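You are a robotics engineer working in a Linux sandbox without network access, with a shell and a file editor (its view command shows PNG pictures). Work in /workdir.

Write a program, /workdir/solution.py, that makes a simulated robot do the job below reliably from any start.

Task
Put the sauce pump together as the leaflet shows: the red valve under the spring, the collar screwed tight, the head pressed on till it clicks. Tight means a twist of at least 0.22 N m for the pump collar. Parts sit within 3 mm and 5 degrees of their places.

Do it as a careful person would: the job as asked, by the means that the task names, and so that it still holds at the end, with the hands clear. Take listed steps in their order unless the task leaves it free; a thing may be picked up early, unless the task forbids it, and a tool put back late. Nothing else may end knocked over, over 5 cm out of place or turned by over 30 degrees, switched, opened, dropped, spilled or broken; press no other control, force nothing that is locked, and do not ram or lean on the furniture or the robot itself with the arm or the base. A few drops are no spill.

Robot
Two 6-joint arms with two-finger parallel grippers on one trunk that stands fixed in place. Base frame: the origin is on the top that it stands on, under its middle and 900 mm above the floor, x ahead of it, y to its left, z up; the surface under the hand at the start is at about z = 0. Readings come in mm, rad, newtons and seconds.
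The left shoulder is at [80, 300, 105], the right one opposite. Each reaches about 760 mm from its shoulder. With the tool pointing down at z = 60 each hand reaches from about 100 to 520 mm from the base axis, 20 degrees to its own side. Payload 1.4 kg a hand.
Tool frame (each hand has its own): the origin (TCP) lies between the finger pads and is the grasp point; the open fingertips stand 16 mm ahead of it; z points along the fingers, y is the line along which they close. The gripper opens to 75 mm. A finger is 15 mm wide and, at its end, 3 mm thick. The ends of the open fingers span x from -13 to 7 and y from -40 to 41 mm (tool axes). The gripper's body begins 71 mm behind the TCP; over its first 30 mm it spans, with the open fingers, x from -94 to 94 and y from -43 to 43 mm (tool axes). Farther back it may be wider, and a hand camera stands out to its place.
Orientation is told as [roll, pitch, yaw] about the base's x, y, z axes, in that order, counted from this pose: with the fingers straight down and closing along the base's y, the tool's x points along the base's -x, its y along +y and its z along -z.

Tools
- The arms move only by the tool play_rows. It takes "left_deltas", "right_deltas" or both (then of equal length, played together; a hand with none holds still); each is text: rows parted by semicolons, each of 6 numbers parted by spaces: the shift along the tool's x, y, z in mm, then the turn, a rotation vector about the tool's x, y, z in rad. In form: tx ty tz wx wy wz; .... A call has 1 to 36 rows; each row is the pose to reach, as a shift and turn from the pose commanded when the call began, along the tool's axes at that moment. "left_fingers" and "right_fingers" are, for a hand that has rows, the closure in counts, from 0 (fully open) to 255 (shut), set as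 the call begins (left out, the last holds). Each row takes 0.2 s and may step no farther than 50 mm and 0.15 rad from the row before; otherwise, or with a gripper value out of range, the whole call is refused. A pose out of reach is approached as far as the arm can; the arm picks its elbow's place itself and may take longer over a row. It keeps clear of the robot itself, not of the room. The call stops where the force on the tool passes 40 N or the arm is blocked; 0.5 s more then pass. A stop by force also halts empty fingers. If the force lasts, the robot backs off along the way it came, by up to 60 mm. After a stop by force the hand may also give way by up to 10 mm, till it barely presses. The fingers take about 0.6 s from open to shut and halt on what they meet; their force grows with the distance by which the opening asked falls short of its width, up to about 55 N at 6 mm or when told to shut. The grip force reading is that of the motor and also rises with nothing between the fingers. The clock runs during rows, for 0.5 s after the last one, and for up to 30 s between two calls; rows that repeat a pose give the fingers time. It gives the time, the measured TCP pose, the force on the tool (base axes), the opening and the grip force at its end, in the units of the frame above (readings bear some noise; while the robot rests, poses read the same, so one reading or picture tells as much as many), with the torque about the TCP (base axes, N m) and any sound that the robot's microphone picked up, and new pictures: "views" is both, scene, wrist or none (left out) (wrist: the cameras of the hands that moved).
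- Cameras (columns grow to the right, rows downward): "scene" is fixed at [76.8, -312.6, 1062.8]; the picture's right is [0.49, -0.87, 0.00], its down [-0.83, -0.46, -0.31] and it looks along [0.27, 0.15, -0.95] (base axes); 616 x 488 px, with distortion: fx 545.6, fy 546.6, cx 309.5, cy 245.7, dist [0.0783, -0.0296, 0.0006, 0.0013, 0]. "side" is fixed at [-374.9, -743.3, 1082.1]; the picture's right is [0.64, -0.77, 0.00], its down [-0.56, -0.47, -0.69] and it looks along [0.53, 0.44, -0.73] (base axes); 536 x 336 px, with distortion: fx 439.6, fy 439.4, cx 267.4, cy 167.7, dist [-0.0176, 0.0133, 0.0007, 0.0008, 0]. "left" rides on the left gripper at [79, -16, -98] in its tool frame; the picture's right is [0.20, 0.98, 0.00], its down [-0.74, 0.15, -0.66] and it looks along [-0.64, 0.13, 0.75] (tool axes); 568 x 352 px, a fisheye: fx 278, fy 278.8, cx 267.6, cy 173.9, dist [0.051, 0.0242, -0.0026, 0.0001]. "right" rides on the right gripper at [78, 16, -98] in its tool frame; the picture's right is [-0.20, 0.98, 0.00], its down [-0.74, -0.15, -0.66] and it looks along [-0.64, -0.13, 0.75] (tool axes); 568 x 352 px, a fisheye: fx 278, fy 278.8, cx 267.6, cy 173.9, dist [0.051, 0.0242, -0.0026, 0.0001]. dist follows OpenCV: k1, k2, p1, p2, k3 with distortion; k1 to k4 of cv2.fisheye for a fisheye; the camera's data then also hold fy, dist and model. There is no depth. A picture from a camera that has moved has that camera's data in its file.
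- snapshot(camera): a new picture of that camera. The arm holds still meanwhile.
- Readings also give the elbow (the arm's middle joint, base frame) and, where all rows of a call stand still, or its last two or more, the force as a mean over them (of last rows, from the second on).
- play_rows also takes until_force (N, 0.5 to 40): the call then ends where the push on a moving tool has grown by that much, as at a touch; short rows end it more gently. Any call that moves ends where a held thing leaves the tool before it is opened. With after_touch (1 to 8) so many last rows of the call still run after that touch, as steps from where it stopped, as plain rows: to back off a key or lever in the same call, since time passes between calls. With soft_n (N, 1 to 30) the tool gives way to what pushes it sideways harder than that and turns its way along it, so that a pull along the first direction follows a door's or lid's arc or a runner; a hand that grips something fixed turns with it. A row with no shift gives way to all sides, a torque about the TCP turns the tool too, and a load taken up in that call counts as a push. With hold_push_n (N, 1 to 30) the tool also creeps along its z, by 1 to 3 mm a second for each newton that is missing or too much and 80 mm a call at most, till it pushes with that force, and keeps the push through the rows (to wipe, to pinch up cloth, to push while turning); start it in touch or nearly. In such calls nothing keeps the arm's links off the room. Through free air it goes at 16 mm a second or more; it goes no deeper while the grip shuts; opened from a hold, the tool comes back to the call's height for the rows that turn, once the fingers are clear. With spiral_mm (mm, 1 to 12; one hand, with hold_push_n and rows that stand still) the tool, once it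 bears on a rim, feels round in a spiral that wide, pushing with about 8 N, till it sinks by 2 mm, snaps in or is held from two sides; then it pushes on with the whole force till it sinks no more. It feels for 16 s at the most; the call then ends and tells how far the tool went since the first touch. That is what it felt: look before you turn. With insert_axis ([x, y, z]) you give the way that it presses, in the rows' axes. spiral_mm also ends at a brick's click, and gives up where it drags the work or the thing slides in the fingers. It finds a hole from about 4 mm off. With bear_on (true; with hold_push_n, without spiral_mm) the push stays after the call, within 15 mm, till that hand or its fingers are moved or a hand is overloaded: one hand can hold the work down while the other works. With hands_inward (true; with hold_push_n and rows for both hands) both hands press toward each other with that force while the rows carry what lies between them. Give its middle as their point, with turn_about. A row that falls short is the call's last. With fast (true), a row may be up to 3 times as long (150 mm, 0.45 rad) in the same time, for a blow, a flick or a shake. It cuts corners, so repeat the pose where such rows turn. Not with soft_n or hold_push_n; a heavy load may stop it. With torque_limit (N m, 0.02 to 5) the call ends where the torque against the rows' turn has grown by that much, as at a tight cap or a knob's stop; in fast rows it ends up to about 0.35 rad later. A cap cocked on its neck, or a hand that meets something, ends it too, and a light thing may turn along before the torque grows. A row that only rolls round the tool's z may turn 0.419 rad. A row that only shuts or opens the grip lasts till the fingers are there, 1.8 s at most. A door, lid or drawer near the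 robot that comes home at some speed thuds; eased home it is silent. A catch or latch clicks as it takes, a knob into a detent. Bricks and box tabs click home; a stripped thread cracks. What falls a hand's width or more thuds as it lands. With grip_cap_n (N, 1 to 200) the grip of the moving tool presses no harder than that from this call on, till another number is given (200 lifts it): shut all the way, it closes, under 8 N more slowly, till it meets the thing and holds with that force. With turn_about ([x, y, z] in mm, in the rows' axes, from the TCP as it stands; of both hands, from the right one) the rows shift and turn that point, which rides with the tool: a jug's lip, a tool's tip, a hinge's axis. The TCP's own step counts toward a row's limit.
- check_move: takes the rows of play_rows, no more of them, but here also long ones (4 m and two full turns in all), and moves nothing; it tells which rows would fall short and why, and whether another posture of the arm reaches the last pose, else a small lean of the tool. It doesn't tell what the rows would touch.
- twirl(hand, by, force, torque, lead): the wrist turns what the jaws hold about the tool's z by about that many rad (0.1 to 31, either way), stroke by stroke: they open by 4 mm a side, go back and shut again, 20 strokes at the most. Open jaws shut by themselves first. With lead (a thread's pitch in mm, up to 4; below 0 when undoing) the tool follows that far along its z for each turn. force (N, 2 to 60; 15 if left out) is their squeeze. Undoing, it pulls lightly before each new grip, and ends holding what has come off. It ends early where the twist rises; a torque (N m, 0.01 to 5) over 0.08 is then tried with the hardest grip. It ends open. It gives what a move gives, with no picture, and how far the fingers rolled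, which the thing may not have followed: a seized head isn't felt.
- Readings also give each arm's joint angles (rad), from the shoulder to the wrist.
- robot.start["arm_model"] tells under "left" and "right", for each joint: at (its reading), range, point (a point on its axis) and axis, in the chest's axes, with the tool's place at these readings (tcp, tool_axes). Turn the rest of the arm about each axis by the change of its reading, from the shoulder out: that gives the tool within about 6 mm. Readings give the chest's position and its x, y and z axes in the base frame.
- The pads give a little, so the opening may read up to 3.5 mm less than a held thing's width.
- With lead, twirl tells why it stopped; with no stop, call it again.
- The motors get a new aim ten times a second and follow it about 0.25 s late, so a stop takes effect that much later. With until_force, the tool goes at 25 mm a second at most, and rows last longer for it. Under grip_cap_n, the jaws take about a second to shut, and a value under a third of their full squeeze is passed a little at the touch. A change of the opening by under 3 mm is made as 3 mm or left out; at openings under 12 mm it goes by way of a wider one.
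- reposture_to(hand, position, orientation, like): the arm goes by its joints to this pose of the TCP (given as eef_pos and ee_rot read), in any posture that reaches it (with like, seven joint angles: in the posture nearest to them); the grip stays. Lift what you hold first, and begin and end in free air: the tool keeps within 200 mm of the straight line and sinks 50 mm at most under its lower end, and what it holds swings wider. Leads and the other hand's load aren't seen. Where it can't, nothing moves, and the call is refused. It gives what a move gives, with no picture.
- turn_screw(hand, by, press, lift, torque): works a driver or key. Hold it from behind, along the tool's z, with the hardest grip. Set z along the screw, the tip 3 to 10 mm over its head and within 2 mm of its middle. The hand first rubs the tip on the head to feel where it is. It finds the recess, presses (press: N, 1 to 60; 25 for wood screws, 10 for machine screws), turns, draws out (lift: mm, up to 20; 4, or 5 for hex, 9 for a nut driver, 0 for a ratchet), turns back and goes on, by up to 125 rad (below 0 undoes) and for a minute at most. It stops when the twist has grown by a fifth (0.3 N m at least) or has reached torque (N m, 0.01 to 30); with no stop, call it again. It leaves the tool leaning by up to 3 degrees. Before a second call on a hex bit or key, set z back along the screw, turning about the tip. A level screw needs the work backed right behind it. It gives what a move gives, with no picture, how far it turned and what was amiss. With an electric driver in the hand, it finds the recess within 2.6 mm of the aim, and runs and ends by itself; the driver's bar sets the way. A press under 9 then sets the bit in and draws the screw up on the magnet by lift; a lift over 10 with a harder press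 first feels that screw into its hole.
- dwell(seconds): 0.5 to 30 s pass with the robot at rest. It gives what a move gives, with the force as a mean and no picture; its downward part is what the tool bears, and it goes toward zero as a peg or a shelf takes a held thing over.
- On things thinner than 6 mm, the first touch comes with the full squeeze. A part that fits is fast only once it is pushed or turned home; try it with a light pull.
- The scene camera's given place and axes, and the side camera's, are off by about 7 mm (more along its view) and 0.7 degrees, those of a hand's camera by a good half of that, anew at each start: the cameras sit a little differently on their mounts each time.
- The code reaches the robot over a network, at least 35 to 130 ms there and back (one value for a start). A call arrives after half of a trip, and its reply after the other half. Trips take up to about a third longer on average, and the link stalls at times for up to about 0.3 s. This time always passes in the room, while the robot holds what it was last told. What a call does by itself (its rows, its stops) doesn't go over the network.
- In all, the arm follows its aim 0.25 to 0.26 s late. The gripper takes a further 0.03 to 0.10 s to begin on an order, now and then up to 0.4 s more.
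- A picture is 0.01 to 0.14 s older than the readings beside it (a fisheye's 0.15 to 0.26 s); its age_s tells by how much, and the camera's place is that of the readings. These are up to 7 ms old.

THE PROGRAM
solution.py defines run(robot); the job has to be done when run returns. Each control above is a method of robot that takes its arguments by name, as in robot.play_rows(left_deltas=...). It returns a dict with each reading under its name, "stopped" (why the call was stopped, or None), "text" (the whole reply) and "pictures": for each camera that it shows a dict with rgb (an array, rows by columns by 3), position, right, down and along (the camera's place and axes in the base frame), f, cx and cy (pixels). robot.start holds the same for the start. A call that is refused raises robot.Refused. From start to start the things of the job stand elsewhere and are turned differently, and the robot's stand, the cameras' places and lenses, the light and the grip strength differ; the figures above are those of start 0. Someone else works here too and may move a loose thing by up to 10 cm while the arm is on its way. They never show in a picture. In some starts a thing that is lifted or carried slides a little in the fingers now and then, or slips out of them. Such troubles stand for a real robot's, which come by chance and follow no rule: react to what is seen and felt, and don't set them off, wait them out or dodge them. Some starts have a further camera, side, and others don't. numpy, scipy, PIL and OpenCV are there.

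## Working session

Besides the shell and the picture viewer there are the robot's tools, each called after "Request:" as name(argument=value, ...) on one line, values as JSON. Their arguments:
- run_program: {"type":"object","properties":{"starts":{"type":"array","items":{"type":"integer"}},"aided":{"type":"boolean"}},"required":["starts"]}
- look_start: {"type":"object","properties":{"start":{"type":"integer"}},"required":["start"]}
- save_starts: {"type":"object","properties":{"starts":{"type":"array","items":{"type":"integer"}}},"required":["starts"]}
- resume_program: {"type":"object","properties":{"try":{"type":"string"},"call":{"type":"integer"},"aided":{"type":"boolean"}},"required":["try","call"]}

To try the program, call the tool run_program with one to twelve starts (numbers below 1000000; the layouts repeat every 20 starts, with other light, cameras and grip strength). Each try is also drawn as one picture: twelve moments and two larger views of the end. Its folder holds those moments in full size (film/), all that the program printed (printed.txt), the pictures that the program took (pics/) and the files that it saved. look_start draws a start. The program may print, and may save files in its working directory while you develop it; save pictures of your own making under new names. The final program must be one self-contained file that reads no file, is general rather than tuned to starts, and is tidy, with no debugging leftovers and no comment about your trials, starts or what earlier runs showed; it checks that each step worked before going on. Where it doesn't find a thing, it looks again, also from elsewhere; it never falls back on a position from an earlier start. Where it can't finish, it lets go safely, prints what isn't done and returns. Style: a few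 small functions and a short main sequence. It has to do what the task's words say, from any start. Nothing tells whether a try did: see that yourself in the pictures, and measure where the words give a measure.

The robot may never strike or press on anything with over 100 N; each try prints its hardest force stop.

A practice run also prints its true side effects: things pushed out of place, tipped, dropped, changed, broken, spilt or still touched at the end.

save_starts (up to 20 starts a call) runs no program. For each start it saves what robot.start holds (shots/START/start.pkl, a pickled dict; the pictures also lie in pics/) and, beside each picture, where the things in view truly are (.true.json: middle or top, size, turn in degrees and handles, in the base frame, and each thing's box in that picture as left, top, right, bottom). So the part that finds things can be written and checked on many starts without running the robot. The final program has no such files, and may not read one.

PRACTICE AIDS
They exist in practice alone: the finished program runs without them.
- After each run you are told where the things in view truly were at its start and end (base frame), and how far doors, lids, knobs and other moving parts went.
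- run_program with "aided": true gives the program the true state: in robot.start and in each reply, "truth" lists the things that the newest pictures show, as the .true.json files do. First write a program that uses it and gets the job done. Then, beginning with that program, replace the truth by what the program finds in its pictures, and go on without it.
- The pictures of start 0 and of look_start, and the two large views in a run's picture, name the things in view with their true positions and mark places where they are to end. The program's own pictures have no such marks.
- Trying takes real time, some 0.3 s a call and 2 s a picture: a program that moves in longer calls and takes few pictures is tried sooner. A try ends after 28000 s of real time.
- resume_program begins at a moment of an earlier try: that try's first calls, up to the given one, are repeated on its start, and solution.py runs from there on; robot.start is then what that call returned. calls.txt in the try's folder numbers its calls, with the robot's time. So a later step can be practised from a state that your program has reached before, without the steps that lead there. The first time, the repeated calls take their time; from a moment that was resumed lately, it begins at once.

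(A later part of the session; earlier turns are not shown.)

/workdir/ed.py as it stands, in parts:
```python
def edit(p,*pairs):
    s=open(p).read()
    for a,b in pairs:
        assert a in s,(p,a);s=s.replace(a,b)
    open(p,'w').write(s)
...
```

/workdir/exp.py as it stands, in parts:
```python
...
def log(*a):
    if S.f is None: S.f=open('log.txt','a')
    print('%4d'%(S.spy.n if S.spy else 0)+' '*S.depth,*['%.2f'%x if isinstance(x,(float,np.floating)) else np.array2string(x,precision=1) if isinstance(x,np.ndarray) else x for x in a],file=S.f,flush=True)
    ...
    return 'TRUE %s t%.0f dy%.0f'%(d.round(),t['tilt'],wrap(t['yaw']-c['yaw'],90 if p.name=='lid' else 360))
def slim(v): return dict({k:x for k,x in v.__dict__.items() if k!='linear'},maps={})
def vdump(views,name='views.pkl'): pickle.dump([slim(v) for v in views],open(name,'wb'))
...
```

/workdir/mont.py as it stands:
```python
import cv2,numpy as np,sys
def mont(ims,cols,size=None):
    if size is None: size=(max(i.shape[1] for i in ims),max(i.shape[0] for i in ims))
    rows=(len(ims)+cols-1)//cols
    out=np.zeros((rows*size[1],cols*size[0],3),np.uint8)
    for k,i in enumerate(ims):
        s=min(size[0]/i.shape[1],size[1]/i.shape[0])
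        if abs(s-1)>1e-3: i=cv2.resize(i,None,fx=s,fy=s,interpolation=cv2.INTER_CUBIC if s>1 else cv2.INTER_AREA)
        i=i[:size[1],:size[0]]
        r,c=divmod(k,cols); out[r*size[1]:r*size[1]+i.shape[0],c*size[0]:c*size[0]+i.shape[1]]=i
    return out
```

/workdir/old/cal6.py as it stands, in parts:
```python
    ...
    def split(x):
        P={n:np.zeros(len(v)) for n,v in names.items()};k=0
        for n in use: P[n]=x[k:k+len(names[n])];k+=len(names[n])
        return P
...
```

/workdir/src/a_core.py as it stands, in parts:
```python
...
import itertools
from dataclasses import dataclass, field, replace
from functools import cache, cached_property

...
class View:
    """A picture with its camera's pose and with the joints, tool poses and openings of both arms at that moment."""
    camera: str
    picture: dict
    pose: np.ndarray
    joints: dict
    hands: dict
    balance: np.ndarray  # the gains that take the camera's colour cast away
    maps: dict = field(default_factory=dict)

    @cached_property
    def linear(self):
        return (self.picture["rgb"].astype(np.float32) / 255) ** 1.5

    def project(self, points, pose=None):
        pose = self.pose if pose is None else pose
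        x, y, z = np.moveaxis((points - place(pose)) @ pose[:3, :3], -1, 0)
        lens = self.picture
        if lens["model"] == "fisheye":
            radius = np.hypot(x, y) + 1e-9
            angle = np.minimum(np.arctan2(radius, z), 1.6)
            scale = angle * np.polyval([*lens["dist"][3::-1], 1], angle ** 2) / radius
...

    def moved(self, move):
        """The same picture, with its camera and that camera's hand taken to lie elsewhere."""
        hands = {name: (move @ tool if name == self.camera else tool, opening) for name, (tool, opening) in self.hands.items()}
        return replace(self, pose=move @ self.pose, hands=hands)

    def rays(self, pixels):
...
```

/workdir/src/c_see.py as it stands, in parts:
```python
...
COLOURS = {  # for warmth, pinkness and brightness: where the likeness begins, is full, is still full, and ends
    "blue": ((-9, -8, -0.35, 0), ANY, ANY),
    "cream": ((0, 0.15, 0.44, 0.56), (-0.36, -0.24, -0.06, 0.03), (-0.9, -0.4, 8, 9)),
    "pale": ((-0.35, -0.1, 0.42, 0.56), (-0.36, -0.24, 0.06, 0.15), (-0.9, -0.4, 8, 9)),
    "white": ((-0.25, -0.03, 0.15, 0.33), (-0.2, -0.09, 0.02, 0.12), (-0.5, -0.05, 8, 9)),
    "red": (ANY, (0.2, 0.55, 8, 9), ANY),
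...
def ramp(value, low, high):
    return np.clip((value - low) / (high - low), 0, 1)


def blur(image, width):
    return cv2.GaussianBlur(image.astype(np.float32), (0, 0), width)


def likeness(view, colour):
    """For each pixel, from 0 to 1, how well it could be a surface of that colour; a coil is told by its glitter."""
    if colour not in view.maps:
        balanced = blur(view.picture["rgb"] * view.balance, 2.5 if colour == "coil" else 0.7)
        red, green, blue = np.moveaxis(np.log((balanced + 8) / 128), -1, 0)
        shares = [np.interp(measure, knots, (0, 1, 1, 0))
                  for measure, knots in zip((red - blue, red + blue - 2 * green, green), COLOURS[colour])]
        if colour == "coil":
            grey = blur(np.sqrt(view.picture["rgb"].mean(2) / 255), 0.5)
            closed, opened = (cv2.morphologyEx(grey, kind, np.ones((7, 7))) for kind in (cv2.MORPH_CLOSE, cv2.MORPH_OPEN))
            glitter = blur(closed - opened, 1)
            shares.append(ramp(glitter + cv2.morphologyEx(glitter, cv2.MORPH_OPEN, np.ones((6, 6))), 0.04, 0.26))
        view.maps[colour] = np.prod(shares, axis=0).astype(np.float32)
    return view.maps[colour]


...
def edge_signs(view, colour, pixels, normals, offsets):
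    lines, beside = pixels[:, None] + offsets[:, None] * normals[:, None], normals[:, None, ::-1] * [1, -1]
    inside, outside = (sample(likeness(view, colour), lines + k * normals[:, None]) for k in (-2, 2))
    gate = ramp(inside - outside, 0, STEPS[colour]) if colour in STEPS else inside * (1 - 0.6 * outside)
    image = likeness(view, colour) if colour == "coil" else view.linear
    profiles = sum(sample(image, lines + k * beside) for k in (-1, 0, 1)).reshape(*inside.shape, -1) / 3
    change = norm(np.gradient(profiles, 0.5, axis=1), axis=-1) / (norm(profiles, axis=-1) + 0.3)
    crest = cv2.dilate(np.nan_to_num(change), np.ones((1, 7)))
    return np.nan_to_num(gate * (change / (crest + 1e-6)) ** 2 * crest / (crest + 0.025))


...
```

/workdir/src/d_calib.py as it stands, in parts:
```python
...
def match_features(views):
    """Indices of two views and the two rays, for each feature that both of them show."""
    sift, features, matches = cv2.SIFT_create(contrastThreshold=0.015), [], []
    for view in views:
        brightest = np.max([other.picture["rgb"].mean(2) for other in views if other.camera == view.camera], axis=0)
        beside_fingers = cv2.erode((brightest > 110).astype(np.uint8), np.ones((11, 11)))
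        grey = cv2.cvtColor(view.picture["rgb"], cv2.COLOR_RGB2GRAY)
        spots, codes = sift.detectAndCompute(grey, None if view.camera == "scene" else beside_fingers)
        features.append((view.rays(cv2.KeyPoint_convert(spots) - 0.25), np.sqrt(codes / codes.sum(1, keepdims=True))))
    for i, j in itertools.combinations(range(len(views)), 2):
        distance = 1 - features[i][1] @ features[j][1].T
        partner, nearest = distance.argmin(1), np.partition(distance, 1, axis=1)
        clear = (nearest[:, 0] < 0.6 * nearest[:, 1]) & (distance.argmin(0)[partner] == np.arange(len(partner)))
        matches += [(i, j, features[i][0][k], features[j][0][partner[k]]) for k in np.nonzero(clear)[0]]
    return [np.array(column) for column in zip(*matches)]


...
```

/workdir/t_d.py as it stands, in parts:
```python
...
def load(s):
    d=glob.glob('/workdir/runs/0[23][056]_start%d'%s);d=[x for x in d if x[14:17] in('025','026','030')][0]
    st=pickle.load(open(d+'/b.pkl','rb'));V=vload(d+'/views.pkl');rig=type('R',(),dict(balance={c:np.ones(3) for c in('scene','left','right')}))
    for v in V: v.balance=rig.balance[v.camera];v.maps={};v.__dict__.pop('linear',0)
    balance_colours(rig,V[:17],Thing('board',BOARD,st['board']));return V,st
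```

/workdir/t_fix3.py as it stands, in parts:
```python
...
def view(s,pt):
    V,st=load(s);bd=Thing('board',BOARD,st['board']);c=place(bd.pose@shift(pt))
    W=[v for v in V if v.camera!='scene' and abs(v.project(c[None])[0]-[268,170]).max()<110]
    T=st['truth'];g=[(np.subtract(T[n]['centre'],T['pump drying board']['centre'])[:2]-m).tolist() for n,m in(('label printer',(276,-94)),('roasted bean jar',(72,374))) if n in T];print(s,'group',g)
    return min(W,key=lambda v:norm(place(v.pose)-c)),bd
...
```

```bash
cd /workdir && grep -v "find \|refit\|shares\|located\|arrive\|twist" runs/042_start139/log.txt | cut -c1-190 | head -120
```

```text
  58 label [262.  34.  64.] t0 y159 err [1.1 0.2 1.8] T t0 y159
  58 MOUNT lid cpu 48 t 152
  58  BRING
  58   plan lid True left score 13.61 lean 25 h 23 end t0 [228. 350.  29.] t0 y-173 err [1.2 0.4 3.8] T t0 y97
  61   approach left lid 0.57 [-0.9 -2.1 -2.2]
  65   closed 35.00 36.00
  70    sight crock 0.42 0.48/0.31 at [-0.3  0.8 17.8] t0.6 y-0.2 dp [ 0.7 -0.5  1.7] dt [0. 0. 0.] TRUE [ -3.   1. 117.] t1 dy0 
  74    sight crock 0.46 0.51/0.34 at [-0.2  0.3  5. ] t0.8 y-0.3 dp [0.1 0.9 0.5] dt [0. 0. 0.] TRUE [ -1.   1. 104.] t0 dy0 
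  82     lower f7 left 1.4 maxF 7 [ 0.6 -0.4 -1.4] off [-0.2 -0.7]
  84     sight crock 0.45 0.50/0.36 at [-1.4 -0.3 -4.3] t0.9 y-0.1 dp [0.  0.3 0.2] dt [0. 0. 0.] TRUE [ 0.  0. 94.] t0 dy0 
  84    ENTER True
  88   lower f8 left 13.9 maxF 9 [ 0.6  0.7 -1.6] off [ 0.4 -0.4]
  93   INSPECT 0.51 0.51 [-0.6 -1.8 95.1] t0.9 y0.8 TRUE [ 0.  0. 94.] t0 dy0
  93 MOUNT barrel cpu 95 t 241
  93  BRING
  93   plan barrel True right score 11.64 lean 35 h 95 end t0 [409. -53.  61.] t0 y90 err [0.8 0.3 1.2] T t0 y53
  97   approach right barrel 0.58 [ 0.  -0.7 -0.3]
 103   closed 33.30 35.00
 109    sight lid 0.36 0.65/0.52 at [ 2.5  2.1 11.4] t0.5  dp [ 1.3  2.2 -3.9] dt [ 0.7 -1.   1.6] TRUE [ -2.   3. 134.] t2 dy35 
 113    sight lid 0.37 0.64/0.36 at [ 1.6 -2.3  8.4] t1.2  dp [ 0.7  0.2 -0.9] dt [-2.1  0.6 -5. ] TRUE [  1.   0. 128.] t2 dy37 
 116    sight lid 0.40 0.62/0.38 at [0.1 1.4 4.7] t0.5  dp [-0.8  0.1 -0.4] dt [ 0.1 -0.5 -0.8] TRUE [ -2.   0. 124.] t1 dy37 
 119    sight lid 0.40 0.62/0.50 at [ 0.3 -0.   4.6] t0.7  dp [ 0.6 -0.4  0.2] dt [-0.2  0.4  1.4] TRUE [ -1.   0. 124.] t2 dy37 
 129     lower f16 left 1.1 maxF 5 [-0.8 -0.7 -2.2] off [0.5 0.8]
 131     sight lid 0.35 0.43/0.26 at [ -0.2  -0.3 -12.7] t1.0  dp [ 0.1 -1.5  0.2] dt [0. 0. 0.] TRUE [ -1.   0. 106.] t1 dy35 
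 131    ENTER True
 156   lower f24 left 8.4 maxF 26 [ 1.8 -0.1  1.5] off [-1.6  4.5]
 161   INSPECT 0.47 0.36 [ 0.3 -0.2 39.9] t0.5 y73.8 TRUE [ 0.  1. 39.] t1 dy33
 161  PRESS
 164   approach left lid 0.53 [-0.9 -1.7 -0. ]
 175   lower f24 left 11.3 maxF 24 [-0.9  1.8  2.8] off [-0.2 -1.3]
 180   INSPECT 0.50 0.35 [-0.2  1.3 34.4] t0.8 y-0.0 TRUE [ 0.  0. 34.] t0 dy33
 180 MOUNT valve cpu 127 t 464
 180  BRING
 180   plan valve True left score 11.95 lean 25 h 17 end t0 [344. 414.  23.] t0 y90 err [-1.8  1.2  2.6] T t0 y134
 184   approach left valve 0.61 [ 0.5 -0.1 -0.8]
 188   closed 19.00 21.00
 194    sight barrel 0.52 0.40/0.41 at [ 1.8  0.5 14.8] t0.4  dp [ 0.7 -1.  -0.8] dt [-1.  -2.   0.3] TRUE [  0.   2. 144.] t1 dy166 
 198    sight barrel 0.50 0.37/0.37 at [-0.2 -1.6  3.8] t0.2  dp [-0.2 -0.  -0.2] dt [-0.9 -0.3 -0.6] TRUE [  1.  -1. 133.] t2 dy167 
 201    sight barrel 0.50 0.40/0.37 at [0. 0. 5.] t0.9  dp [ 0.3 -0.3  0.1] dt [0.7 0.1 0.2] TRUE [  0.   0. 135.] t2 dy167 
 209     lower f16 left 1.5 maxF 17 [-2.7 -0.1 -3.4] off [1.9 1.6]
 211     sight barrel 0.24 0.26/0.00 at [ 1.8 -1.3 -5.5] t1.5  dp [-0.5  0.3 -0. ] dt [0. 0. 0.] TRUE [  0.   0. 124.] t1 dy167 
 211    ENTER True
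 218   lower f16 left 5.0 maxF 18 [-1.9  2.2 -0.9] off [ 0.1 -0. ]
 220 MOUNT spring cpu 129 t 540
 220  BRING
 220   plan spring True right score 11.28 lean 25 h 42 end t0 [ 472. -138.   35.] t0 y90 err [ 0.1  0.4 -0.4] T t0 y82
 223   approach right spring 0.65 [-0.3 -0.4  0.8]
 226   closed 18.80 20.00
 231    sight barrel 0.40 0.36/0.37 at [ 0.3 -1.6 20.5] t1.2  dp [0.8 1.4 0.1] dt [-0.3  0.5  1. ] TRUE [  0.  -1. 151.] t1 dy-97 
 235    sight barrel 0.42 0.40/0.33 at [-3.6 -0.8 12.4] t3.8  dp [-2.  -1.8  0.7] dt [-2.5 -0.3 -0.3] TRUE [ -1.  -3. 142.] t2 dy-97 
 239    sight barrel 0.42 0.38/0.36 at [ 0.8  0.4 12.9] t0.3  dp [-0.1  0.   0.5] dt [ 0.8 -0.5  0. ] TRUE [ -1.   0. 143.] t4 dy-97 
 248     lower f20 left 9.3 maxF 21 [-0.8 -1.7  0. ] off [1.6 1.8]
 250     sight barrel 0.44 0.38/0.42 at [ 3.2 -1.1 -0.9] t0.1  dp [ 0.4 -0.1 -0.2] dt [0. 0. 0.] TRUE [  0.   1. 130.] t3 dy-96 
 250    ENTER False
 254    sight barrel 0.46 0.35/0.36 at [-4.8  0.6  5.4] t3.7  dp [-1.  -1.5  0.5] dt [0.6 0.6 0.2] TRUE [ -3.  -3. 135.] t3 dy-95 
 258    sight barrel 0.40 0.41/0.36 at [1.3 1.4 5.3] t0.5  dp [ 0.3  0.  -1. ] dt [ 0.4 -0.5 -1.7] TRUE [ -2.   1. 135.] t4 dy-95 
 261    sight barrel 0.43 0.25/0.08 at [-4.2  2.3  5.9] t0.8  dp [-0.  -0.4  0.1] dt [ 2.9  3.1 -0.4] TRUE [ -1.  -1. 135.] t4 dy-96 
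 264    sight barrel 0.42 0.39/0.38 at [ 6.  -2.3  5.1] t2.3  dp [1.3 0.8 0.1] dt [-2.9 -3.1  1.1] TRUE [  4.   3. 136.] t4 dy-96 
 273     lower f20 left -3.5 maxF 18 [-2.6 -4.1  2.4] off [3.1 7.5]
 275     sight barrel 0.37 0.32/0.33 at [  6.3  -0.8 -12.7] t1.0  dp [ 0.  -1.7  0.8] dt [0. 0. 0.] TRUE [  1.   3. 118.] t8 dy-87 
 275    ENTER True
 291   lower f22 left 4.2 maxF 22 [-0.9 -0.4  3.3] off [ 1.9 -0.3]
 293  BRING
 293   plan spring True right score 8.97 lean 25 h 42 end t0 [266.  37. 137.] t1 y68 err [3.7 0.2 2.2] T t5 y72
 296   approach right spring 0.50 [-0.8  1.   0.5]
 300   closed 17.90 20.00
 305    sight barrel 0.42 0.23/0.33 at [-7.5  3.5 18.6] t2.0  dp [-1.5 -2.4  0. ] dt [3.  2.2 0.3] TRUE [ -6.  -5. 149.] t7 dy-85 
 309    sight barrel 0.42 0.41/0.32 at [ 0.5 -0.6 10.9] t0.4  dp [-0.1 -0.4  1.1] dt [-1.7 -0.   2.3] TRUE [  0.   0. 143.] t4 dy-85 
 312    sight barrel 0.42 0.40/0.25 at [ 0.9  0.6 12.1] t0.5  dp [-0.   0.2 -0.1] dt [0.6 0.  1. ] TRUE [ -1.   1. 145.] t4 dy-85 
 325     lower f20 left 8.6 maxF 21 [-0.6 -0.5 -1.1] off [2.7 2.5]
 327     sight barrel 0.45 0.41/0.36 at [ 2.5 -0.8 -0.8] t1.2  dp [-0.5 -1.3  0.6] dt [0. 0. 0.] TRUE [  1.   3. 132.] t3 dy-87 
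 327    ENTER False
 332    sight barrel 0.49 0.40/0.35 at [-0.6  1.9  7.8] t3.6  dp [-1.5 -1.2 -0.2] dt [-0.3  0.4 -2.1] TRUE [ -1.   2. 139.] t2 dy-84 
 336    sight barrel 0.49 0.40/0.32 at [ 0.4 -1.3  5.6] t0.1  dp [0.2 0.3 2.1] dt [ 0.   0.7 -0.1] TRUE [  1.   0. 135.] t2 dy-86 
 339    sight barrel 0.47 0.38/0.31 at [-0.   0.7  5.9] t0.7  dp [-0.3 -0.1  0.4] dt [0.5 0.2 0.1] TRUE [  0.   1. 135.] t2 dy-86 
 344     lower f20 left 0.4 maxF 1 [0.5 1.6 1.5] off [ 0.8 -2. ]
 346     sight barrel 0.42 0.34/0.37 at [-1.1 -2.8 -9.3] t1.7  dp [1.5 0.2 0.3] dt [0. 0. 0.] TRUE [  0.   0. 119.] t1 dy-86 
 346    ENTER True
 364   lower f22 left 6.9 maxF 24 [-0.1 -0.4 -1.3] off [0.1 2.9]
 366  PUSH_AGAIN
 369   approach left spring 0.42 [-0.4  0.4 -0.7]
 375   closed 18.50 20.00
 386   lower f22 left 3.7 maxF 22 [-1.5  0.8  2.2] off [ 0.6 -0.5]
 388 MOUNT plunger cpu 137 t 796
 388  BRING
 388   plan plunger True left score 14.16 lean 25 h 58 end t0 [426.   1.  59.] t0 y89 err [-1.3  0.4 -0.5] T t0 y-91
 390   approach left plunger 0.26 [ 1.3 -1.5  1.4]
 393   closed 10.90 12.00
 398    sight barrel 0.32 0.33/0.39 at [ 0.9  2.1 24.5] t0.2  dp [ 0.5 -0.6  0.5] dt [ 1.4 -1.4 -0.7] TRUE [ -1.   2. 154.] t0 dy120 
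 401    sight barrel 0.34 0.35/0.41 at [ 0.8  0.4 17.6] t1.7  dp [0.2 0.4 0.2] dt [ 0.1  0.5 -0.1] TRUE [  1.   0. 146.] t1 dy120 
 405    sight barrel 0.34 0.36/0.38 at [-0.8 -3.1 17.5] t1.0  dp [ 0.9 -0.4 -0.4] dt [-0.5  0.7 -0.9] TRUE [  2.  -1. 146.] t1 dy120 
 408    sight barrel 0.34 0.34/0.39 at [ 1.  -1.  19.1] t1.3  dp [ 0.1  0.1 -0.1] dt [-0.1 -1.1 -0.2] TRUE [  0.   1. 148.] t1 dy120 
 420     lower f30 left -2.9 maxF 17 [ 1.3 -1.9  0.4] off [ 0.7 -0.3]
 422     sight barrel 0.33 0.28/0.25 at [  0.8   0.9 -13.1] t1.3  dp [-1.4  0.8 -0.2] dt [0. 0. 0.] TRUE [  0.   0. 116.] t0 dy120 
 422    ENTER True
 434   lower f33 left 13.3 maxF 35 [ 1.5 -1.   0.2] off [-0.2 -1.9]
 439   INSPECT 0.59 0.24 [  0.   -0.4 103.1] t0.4 y-60.0 TRUE [  0.   1. 102.] t1 dy120
 439 MOUNT collar cpu 140 t 868
 439  BRING
 439   plan collar True left score 13.75 lean 35 h 17 end t0 [328. 238.  25.] t0 y90 err [-0.6  2.   0.5] T t0 y94
 442   approach left collar 0.33 [1.7 0.5 1.5]
 445   closed 45.10 46.00
 450    sight plunger 0.43 0.25/0.24 at [ 2.7  1.3 35.8] t0.5  dp [ 0.5  2.  -0.5] dt [ 0.7 -1.6  0.4] TRUE [ -2.   4. 211.] t1 dy-165 tt0.6 [  0.   1. 102.] t1 dy120
 454    sight plunger 0.44 0.25/0.20 at [0.3 0.1 4.9] t0.7  dp [0.  0.  0.4] dt [-0.7 -0.2 -0.2] TRUE [ -1.   1. 180.] t1 dy-165 tt0.1 [  0.   1. 102.] t1 dy120
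 459     lower f7 left 10.5 maxF 7 [ 1.1 -0.6  0.6] off [ 1.5 -1.6]
 460     wiggle 3.50 [ 1.  -0.8 -1.1] [-1.2  1.4 -1.6]
 465     lower f7 left -0.3 maxF 2 [ 0.8 -1.3  0.5] off [-0.8  0.9]
 467     sight plunger 0.38 0.36/0.41 at [ -2.1  -2.5 -20.3] t1.6  dp [-0.6 -0.2 -0.1] dt [0. 0. 0.] TRUE [  0.  -2. 155.] t1 dy-164 tt0.1 [  0.  -1. 102.] t2 dy119
 467    ENTER True
 471    sight lid 0.43 0.45/0.52 at [ 3.2 -0.6  5.5] t0.8  dp [ 0.2  0.3 -0.1] dt [-1.1 -2.2 -1.4] TRUE [  1.   4. 134.] t1 dy-165 
 474    sight lid 0.43 0.40/0.52 at [ 3.8 -1.3  3.2] t0.3  dp [ 0.3 -0.3 -0.2] dt [-0.6 -1.8  0.8] TRUE [  1.   3. 133.] t1 dy-165 
 477    sight lid 0.39 0.41/0.56 at [ 0.9 -1.3  6.1] t1.6  dp [-0.2  0.2  0.3] dt [ 0.1  0.5 -0.6] TRUE [  0.   1. 135.] t2 dy-165 
 481    sight lid 0.43 0.43/0.54 at [0.8 1.3 5. ] t0.5  dp [ 0.1 -0.2  0.3] dt [ 0.1 -0.2  0.3] TRUE [ -2.   2. 134.] t1 dy-163 
 485     lower f7 left 8.7 maxF 10 [2.5 0.4 4.7] off [-0.  -0.5]
 486     wiggle 3.50 [-0.2  0.1  0.5] [-1.3  1.1  1.7]
 492     lower f7 left 10.2 maxF 11 [ 0.9 -1.1  0. ] off [ 0.2 -0. ]
 493     wiggle 5 [ 0.3 -1.1 -0.3] [-1.1  0.9 -1.7]
 497     lower f7 left 8.3 maxF 8 [ 0.3 -1.   0.6] off [0.1 0.1]
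 499     sight lid 0.46 0.43/0.46 at [-1.4 -0.5  0.3] t0.4  dp [ 0.1 -0.2 -0.1] dt [0. 0. 0.] TRUE [ -3.  -2. 130.] t1 dy-165 
 499    ENTER False
```

```bash
cd /workdir && python - <<'E'
import cv2,glob
from mont import mont
I=[cv2.imread(glob.glob('runs/042_start139/s%04d_*.jpg'%n)[0]) for n in (113,198,235,261,264,405,474,481)]
cv2.imwrite('v/a.jpg',mont(I,2))
E
```

```text
(no output)
```

View /workdir/v/a.jpg

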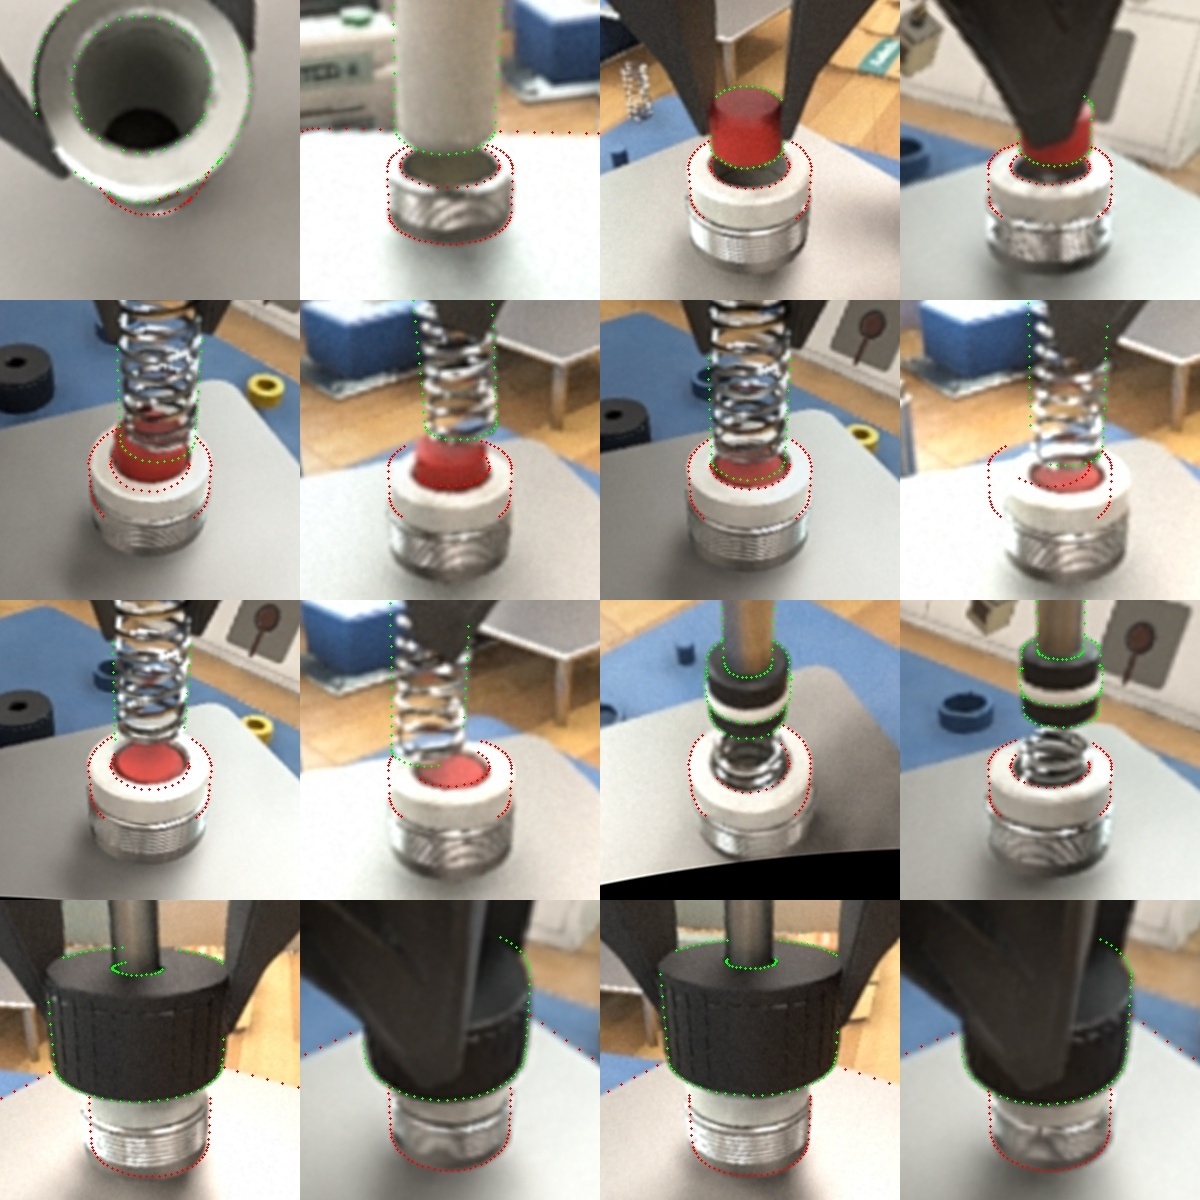

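```bash
cd /workdir && grep -v "find \|refit\|shares\|located\|twist" runs/042_start139/log.txt | awk '$1>=610' | cut -c1-200 | head -90; cat runs/042_start139/printed.txt | tail -5
```

```text
 610  INSPECT 0.67 0.41 [ -0.2   0.1 108.4] t1.1 y0.0 TRUE [  0.   0. 108.] t0 dy-175
 610 MOUNT first ring cpu 147 t 1237
 610  BRING
 610   plan first ring True left score 11.65 lean 25 h 13 end t0 [450. 122.  19.] t0 y90 err [-0.4 -0.2  0.6] T t0 y-78
 613   approach left first ring 0.61 [-0.2 -0.1 -0.6]
 616   closed 22.70 24.00
 621    sight plunger 0.57 0.23/0.23 at [ 0.4 -2.7 15.2] t0.7  dp [ 2.3 -2.  -0.1] dt [-0.4  0.8  0.1] TRUE [  1.   0. 212.] t1 dy146 tt0.4 [ -1.   0. 102.] t1 dy114
 623    arrive 0 [ 0.2 -1.5 -0.5] F -1
 625    sight plunger 0.55 0.25/0.21 at [-0.6 -2.3  4. ] t0.6  dp [ 0.7 -0.7 -0.6] dt [-1.1 -0.8 -0.2] TRUE [  0.   0. 202.] t1 dy147 tt0.8 [ -1.   0. 102.] t1 dy114
 626    arrive 0 [ 0.2 -0.   0.1] F -0
 628    sight plunger 0.55 0.25/0.22 at [-0.5  0.2  4.5] t0.1  dp [ 0.2 -0.3  0.1] dt [ 0.9 -0.   0.3] TRUE [ -2.   1. 202.] t1 dy147 tt0.6 [ -1.   0. 102.] t1 dy114
 629     arrive 17 [ 0.1 -0.8  1.8] F 1
 634     lower f7 left 9.8 maxF 10 [-0.8  0.4 -0.2] off [0.8 0.1]
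 635     wiggle 3.50 [ 1.5 -0.1  0.6] [0.  1.  0.5]
 639     lower f7 left 10.6 maxF 10 [ 0.6 -2.1  0.6] off [0.2 0.1]
 640     wiggle 5 [ 1.2 -1.2  0.2] [-1.   0.1  0.2]
 645     lower f7 left 0.4 maxF 2 [ 1.6 -1.6  1.6] off [-0.3  2. ]
 647     sight plunger 0.48 0.49/0.29 at [  1.1  -3.2 -19.5] t0.5  dp [-0.  -0.2  0.1] dt [0. 0. 0.] TRUE [  1.   0. 178.] t1 dy147 tt0.6 [  0.   0. 102.] t1 dy113
 647    ENTER True
 659   lower f8 left 11.9 maxF 9 [-0.4 -1.8  1. ] off [-0.6  0.1]
 664   INSPECT 0.43 0.49 [  0.5  -0.3 134.2] t0.6 y-45.6 TRUE [  0.   1. 134.] t0 dy145
 664 MOUNT second ring cpu 150 t 1338
 664  BRING
 664   plan second ring True left score 13.62 lean 25 h 11 end t0 [462.  50.  18.] t0 y90 err [ 0.3  0.3 -0.1] T t0 y28
 666     STOP stopped in row 10 (left hand): the force on the tool passed its limit at 43 N (the readings are from after the stop); the commanded pose is now the me
 666    TROUBLE the left arm was stopped on its way: stopped in row 10 (left hand): the force on the tool passed its limit at 43 N (the readings are from after the stop); the commanded pose is now the
 666  FREE_HANDS
 668  SURVEY
 690  BRING
 690   plan second ring True left score 12.80 lean 35 h 13 end t0 [462.  50.  17.] t4 y90 err [ 0.4 -0.1 -1.1] T t0 y28
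 693   approach left second ring 0.35 [1.6 1.  0.9]
 698   closed 23.00 24.00
 703    sight plunger 0.54 0.20/0.19 at [11.6  4.8 20.6] t1.9  dp [ 0.8 -1.   1.9] dt [ -1.5 -11.3  -2.4] TRUE [  0.  16. 216.] t3 dy-169 tt3.9 [ -3.   7. 108.] t4 dy106
 705    arrive 0 [ 0.3 -0.9 -0.7] F 0
 707    sight plunger 0.56 0.21/0.19 at [ 0.2 -1.3  1.8] t0.9  dp [ 0.7 -0.2 -0.3] dt [-0.6 -0.6  2.2] TRUE [ -1.   3. 200.] t1 dy-169 tt3.9 [ -3.   7. 108.] t4 dy106
 708    arrive 0 [ 0.1  0.7 -0.3] F 1
 710    sight plunger 0.55 0.22/0.19 at [0.3 1.2 4.6] t1.2  dp [-0.1  0.1  0.3] dt [ 0.8 -0.3  0.1] TRUE [ -3.   5. 203.] t2 dy-169 tt3.6 [ -3.   7. 108.] t4 dy106
 711    arrive 0 [ 0.3 -0.3  0.4] F -1
 713    sight plunger 0.55 0.23/0.21 at [ 0.2 -0.9  2.8] t1.2  dp [ 0.3 -0.3 -0.1] dt [-0.3 -0.1  2.5] TRUE [ -1.   3. 204.] t2 dy-169 tt3.3 [ -3.   7. 108.] t4 dy106
 714     arrive 17 [ 2.3 -2.5  4. ] F 5
 718     lower f7 left 12.8 maxF 8 [-0.7  1.1 -1.7] off [0.5 0.7]
 719     wiggle 3.50 [-0.7  2.  -0.8] [-2.1  1.2 -1.7]
 725     lower f7 left -0.9 maxF 2 [ 1.  -1.8  1. ] off [-0.4  0.8]
 727     sight plunger 0.50 0.43/0.49 at [  1.6  -0.8 -21. ] t0.8  dp [ 0.  -0.1 -0.1] dt [0. 0. 0.] TRUE [ -1.   4. 180.] t0 dy-169 tt3.3 [ -2.   6. 108.] t5 dy106
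 727    ENTER True
 734   lower f8 left 16.8 maxF 9 [ 0.1 -0.7 -0.4] off [0.7 1.6]
 739   INSPECT 0.37 0.24 [  0.6  -0.3 148.9] t2.7 y-89.6 TRUE [ -1.   5. 151.] t4 dy-169
 739 MOUNT head cpu 157 t 1514
 739  BRING
 739   plan head True right score 12.92 lean 45 h 14 end t0 [288. -92.  25.] t0 y74 err [ 0.3 -0.1  0.8] T t0 y74
 742   approach right head 0.25 [-0.9  1.4 -2.3]
 748   closed 33.00 34.00
 753    sight plunger 0.29 0.23/0.20 at [ 0.3  3.7 22.8] t2.2 y-1.1 dp [-0.6  0.1  2.4] dt [ 4.5 -6.3 -3.2] TRUE [ -2.   5. 224.] t1 dy-18 tt5.1 [ -2.   5. 108.] t5 dy106
 755    arrive 0 [0.  0.9 0.2] F 0
 757    sight plunger 0.34 0.21/0.19 at [ 1.7 -0.4  3.9] t0.3 y0.7 dp [ 1.1 -0.4  0.3] dt [-0.6 -0.3  1.3] TRUE [  1.   3. 208.] t2 dy-17 tt5.7 [ -2.   5. 108.] t5 dy106
 758    arrive 0 [ 0.9  0.2 -0.5] F -2
 760    sight plunger 0.33 0.22/0.21 at [0.9 0.  4.4] t0.4 y0.3 dp [ 0.1 -0.3  0.3] dt [ 0.2 -0.6  0.1] TRUE [  0.   3. 208.] t2 dy-17 tt5.7 [ -2.   5. 108.] t5 dy106
 761     arrive 7 [1.1 1.2 0.5] F -1
 767     lower f7 left 2.1 maxF 7 [ 2.2  1.8 -0.5] off [-1.1  0.4]
 768     wiggle 3.50 [0.8 1.4 1. ] [-0.3 -0.7  1.1]
 773     lower f7 left 2.8 maxF 7 [-1.1  1.1 -3.8] off [ 1.3 -0.9]
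 774     wiggle 5 [1.5 1.  1.2] [1.4 0.3 1.9]
 777     lower f7 left 2.5 maxF 8 [-1.9 -0.6 -1.1] off [ 0.3 -0.6]
 779     sight plunger 0.31 0.31/0.34 at [ 4.2 -1.4 -3.8] t0.8 y-0.1 dp [-0.  -0.  -0.3] dt [0. 0. 0.] TRUE [  3.   3. 200.] t2 dy-18 tt5.7 [  2.   5. 108.] t2 dy110
 779    ENTER True
 786     HEARD ['heard: snap'] {'heard': 'snap'}
 792   lower f28 left 12.4 maxF 28 [-0.6 -0.2 -2. ] off [-0.8  6.1]
 797   INSPECT 0.35 0.34 [  1.   -0.3 188.8] t4.4 y1.0 TRUE [  1.   5. 198.] t8 dy-17
 797  PUSH_AGAIN
 800   approach right head 0.43 [ 1.4 -0.6 -0.5]
 804   closed 33.00 34.00
 815   lower f28 left 12.5 maxF 28 [-0.3 -0.1  4.2] off [4.1 3.7]
 820   INSPECT 0.52 0.38 [  1.   -0.8 189.3] t6.2 y0.7 TRUE [  0.   5. 198.] t8 dy-20
 820  PUSH_AGAIN
 823   approach right head 0.41 [ 0.1  0.7 -0.4]
 826   closed 32.80 34.00
 839   lower f28 left 13.4 maxF 29 [-1.  -2.9  0.5] off [3.4 3.7]
 842 OOPS ['g_work 190 push_down', 'g_work 197 inspect', 'g_work 78 both_views', 'f_job 39 look', 'a_core 436 look'] KeyboardInterrupt: out of time
 845 END lid [  1.   7. 100.] t0 dy-5; barrel [ 1.  7. 40.] t0 dy23; valve [ 1.  7. 46.] t0 dy160; spring [ 1.  6. 62.] t0 dy-90; plunger [  1.   6. 108.] t0 dy106; collar [  1.   7. 114.] t0 dy-180; 
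Looking again, as the left arm was stopped on its way: stopped in row 10 (left hand): the force on the tool passed its limit at 43 N (the readings are from after the stop); the commanded pose is now the measured one.
OOPS ['g_work 190 push_down', 'g_work 197 inspect', 'g_work 78 both_views', 'f_job 39 look', 'a_core 436 look'] KeyboardInterrupt: out of time
```

```bash
cd /workdir && cp old/drive.py solution.py && cp -r src old/src044 && cat ed.py && cat > p1.py <<'E'
from ed import *
edit('src/a_core.py',
("from functools import cache, cached_property","from functools import cache, cached_property, lru_cache"),
("from dataclasses import dataclass, field, replace","from dataclasses import dataclass, replace"),
('''    maps: dict = field(default_factory=dict)

    @cached_property
    def linear(self):
        return (self.picture["rgb"].astype(np.float32) / 255) ** 1.5
''',''),
('''    def moved(self, move):
        """The same picture, with its camera and that camera's hand taken to lie elsewhere."""
        hands = {name: (move @ tool if name == self.camera else tool, opening) for name, (tool, opening) in self.hands.items()}
        return replace(self, pose=move @ self.pose, hands=hands)
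''','''    def move_to(self, pose):
        """Takes the hand's camera, and that hand with it, to lie elsewhere."""
        tool, opening = self.hands[self.camera]
        self.pose, self.hands[self.camera] = pose, (pose @ inv(self.pose) @ tool, opening)
'''))
edit('src/c_see.py',
('''def likeness(view, colour):
    """For each pixel, from 0 to 1, how well it could be a surface of that colour; a coil is told by its glitter."""
    if colour not in view.maps:
        balanced = blur(view.picture["rgb"] * view.balance, 2.5 if colour == "coil" else 0.7)
        red, green, blue = np.moveaxis(np.log((balanced + 8) / 128), -1, 0)
        shares = [np.interp(measure, knots, (0, 1, 1, 0))
                  for measure, knots in zip((red - blue, red + blue - 2 * green, green), COLOURS[colour])]
        if colour == "coil":
            grey = blur(np.sqrt(view.picture["rgb"].mean(2) / 255), 0.5)
            closed, opened = (cv2.morphologyEx(grey, kind, np.ones((7, 7))) for kind in (cv2.MORPH_CLOSE, cv2.MORPH_OPEN))
            glitter = blur(closed - opened, 1)
            shares.append(ramp(glitter + cv2.morphologyEx(glitter, cv2.MORPH_OPEN, np.ones((6, 6))), 0.04, 0.26))
        view.maps[colour] = np.prod(shares, axis=0).astype(np.float32)
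    return view.maps[colour]
''','''@lru_cache(maxsize=9)
def brightness(view):
    return (view.picture["rgb"].astype(np.float32) / 255) ** 1.5


@lru_cache(maxsize=32)
def likeness(view, colour):
    """For each pixel, from 0 to 1, how well it could be a surface of that colour; a coil is told by its glitter."""
    balanced = blur(view.picture["rgb"] * view.balance, 2.5 if colour == "coil" else 0.7)
    red, green, blue = np.moveaxis(np.log((balanced + 8) / 128), -1, 0)
    shares = [np.interp(measure, knots, (0, 1, 1, 0))
              for measure, knots in zip((red - blue, red + blue - 2 * green, green), COLOURS[colour])]
    if colour == "coil":
        grey = blur(np.sqrt(view.picture["rgb"].mean(2) / 255), 0.5)
        closed, opened = (cv2.morphologyEx(grey, kind, np.ones((7, 7))) for kind in (cv2.MORPH_CLOSE, cv2.MORPH_OPEN))
        glitter = blur(closed - opened, 1)
        shares.append(ramp(glitter + cv2.morphologyEx(glitter, cv2.MORPH_OPEN, np.ones((6, 6))), 0.04, 0.26))
    return np.prod(shares, axis=0).astype(np.float32)
'''),
("else view.linear","else brightness(view)"))
edit('src/d_calib.py',('''    for view in views:
        view.maps.clear()
''','''    likeness.cache_clear()
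'''))
edit('exp.py',("def slim(v): return dict({k:x for k,x in v.__dict__.items() if k!='linear'},maps={})","def slim(v): return dict(v.__dict__,hands=dict(v.hands))"))
E
PYTHONPATH=. python p1.py; grep -n "maps\|linear\|\.moved(" src/*.py | cut -c1-140
cat > t_corp.py <<'E'
# corpus of sights with truth from the logs
import glob,re,os,pickle,numpy as np
def corpus():
    L=[]
    for d in sorted(glob.glob('/workdir/runs/0[3-9]*_start*')):
        if not os.path.exists(d+'/log.txt'): continue
        for l in open(d+'/log.txt'):
            m=re.match(r'\s*(\d+)\s+(sight|INSPECT).*?TRUE \[(.*?)\] t(\d+) dy(-?\d+)(?:.*?\[(.*?)\] t(\d+))?',l)
            if m and os.path.exists(d+'/s%04d.pkl'%int(m[1])):
                L.append(dict(f=d[14:]+'/s%04d'%int(m[1]),kind=m[2],T=np.array(m[3].split(),float),t=int(m[4]),dy=int(m[5]),line=l))
    return L
if __name__=='__main__':
    from collections import Counter
    C=Counter()
    for c in corpus():
        d=pickle.load(open('runs/'+c['f']+'.pkl','rb'));C[c['f'][:3],d['part'],d['gate'],bool(d['k'])]+=1
    for k,v in sorted(C.items(),key=str): print(k,v)
E
python t_corp.py
```

```text
def edit(p,*pairs):
    s=open(p).read()
    for a,b in pairs:
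        assert a in s,(p,a);s=s.replace(a,b)
    open(p,'w').write(s)
def cut(p,a,b,new):
    s=open(p).read();i=s.index(a);j=s.index(b,i) if b else len(s);open(p,'w').write(s[:i]+new+s[j:])
src/a_core.py:77:    """Improves x, whose prior is the unit normal, by one linearisation; residuals well over 0.5 count as outliers."""
src/b_shapes.py:125:BODY = [disc(62, -135, -80).moved(shift(-44 * X)),
src/b_shapes.py:152:SOCKETS = [disc(width, 0, height).moved(shift([x, y, BOARD_TOP]))
src/b_shapes.py:164:    feet = [disc(width, 0, height).moved(shift([x, y, 0]))
src/b_shapes.py:216:    spout = disc(7.3, 15, 60, "brown").moved(shift(16 * Z) @ turn(Y, 90 * DEG))
src/b_shapes.py:217:    nozzle = disc(7, 0, 10, "brown").moved(shift([59, 0, 16]) @ turn(Y, 150 * DEG))
src/g_work.py:86:        second = views[1].moved(shift(place((pose - other) @ shift(pivot))))Traceback (most recent call last):
  File "/workdir/t_corp.py", line 16, in <module>
    d=pickle.load(open('runs/'+c['f']+'.pkl','rb'));C[c['f'][:3],d['part'],d['gate'],bool(d['k'])]+=1
                                                                           ~^^^^^^^^
KeyError: 'gate'
```

```bash
cd /workdir && python - <<'E'
from t_corp import *
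from collections import Counter
C=Counter()
for c in corpus():
    d=pickle.load(open('runs/'+c['f']+'.pkl','rb'));C[c['f'][:3],d.get('part'),d.get('gate','-'),bool(d.get('k'))]+=1
for k,v in sorted(C.items(),key=str): print(k,v)
print(pickle.load(open('runs/'+[c for c in corpus() if c['f'][:3]=='039'][0]['f']+'.pkl','rb')).keys())
E
```

```text
('031', 'barrel', '-', False) 14
('031', 'collar', '-', False) 30
('031', 'lid', '-', False) 16
('031', 'plunger', '-', False) 4
('031', 'spring', '-', False) 11
('031', 'valve', '-', False) 3
('035', 'barrel', 0, False) 11
('035', 'lid', 0, False) 12
('035', 'valve', 0, False) 11
('037', 'barrel', '-', False) 39
('037', 'lid', '-', False) 25
('037', 'valve', '-', False) 4
('038', 'barrel', 0, False) 16
('038', 'barrel', 0, True) 5
('038', 'barrel', None, False) 9
('038', 'collar', 0, False) 8
('038', 'collar', 0, True) 3
('038', 'collar', 1, False) 3
('038', 'collar', 1, True) 3
('038', 'collar', 2, False) 9
('038', 'lid', 0, False) 11
('038', 'lid', 0, True) 5
('038', 'lid', None, False) 5
('038', 'plunger', 0, False) 8
('038', 'plunger', 0, True) 3
('038', 'plunger', None, False) 3
('038', 'spring', 0, False) 11
('038', 'spring', 0, True) 3
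('038', 'valve', 0, False) 14
('038', 'valve', 0, True) 5
('039', 'barrel', 0, False) 15
('039', 'barrel', 0, True) 5
('039', 'barrel', None, False) 4
('039', 'collar', 0, False) 14
('039', 'collar', 0, True) 6
('039', 'collar', 1, False) 5
('039', 'collar', 1, True) 2
('039', 'collar', None, False) 2
('039', 'lid', 0, False) 17
('039', 'lid', 0, True) 8
('039', 'lid', None, False) 8
('039', 'plunger', 0, False) 10
('039', 'plunger', 0, True) 3
('039', 'plunger', None, False) 2
('039', 'spring', 0, False) 34
('039', 'spring', 0, True) 8
('039', 'valve', 0, False) 8
('039', 'valve', 0, True) 3
('041', 'lid', 0, False) 3
('041', 'lid', 0, True) 1
('041', 'lid', None, False) 1
('042', 'barrel', 0, False) 51
('042', 'barrel', 0, True) 16
('042', 'barrel', None, False) 4
('042', 'collar', 0, False) 5
('042', 'collar', 0, True) 2
('042', 'collar', 1, False) 11
('042', 'collar', 1, True) 3
('042', 'collar', None, False) 4
('042', 'first ring', 0, False) 21
('042', 'first ring', 0, True) 5
('042', 'first ring', None, False) 1
('042', 'head', 0, False) 3
('042', 'head', 0, True) 1
('042', 'head', None, False) 2
('042', 'lid', 0, False) 14
('042', 'lid', 0, True) 6
('042', 'lid', None, False) 6
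('042', 'plunger', 0, False) 7
('042', 'plunger', 0, True) 2
('042', 'plunger', None, False) 2
('042', 'second ring', 0, False) 4
('042', 'second ring', 0, True) 1
('042', 'second ring', None, False) 1
('042', 'spring', 0, False) 21
('042', 'spring', 0, True) 7
('042', 'valve', 0, False) 6
('042', 'valve', 0, True) 2
dict_keys(['poses', 'hold', 'fitted', 'part', 'gate', 'k', 'views'])
```

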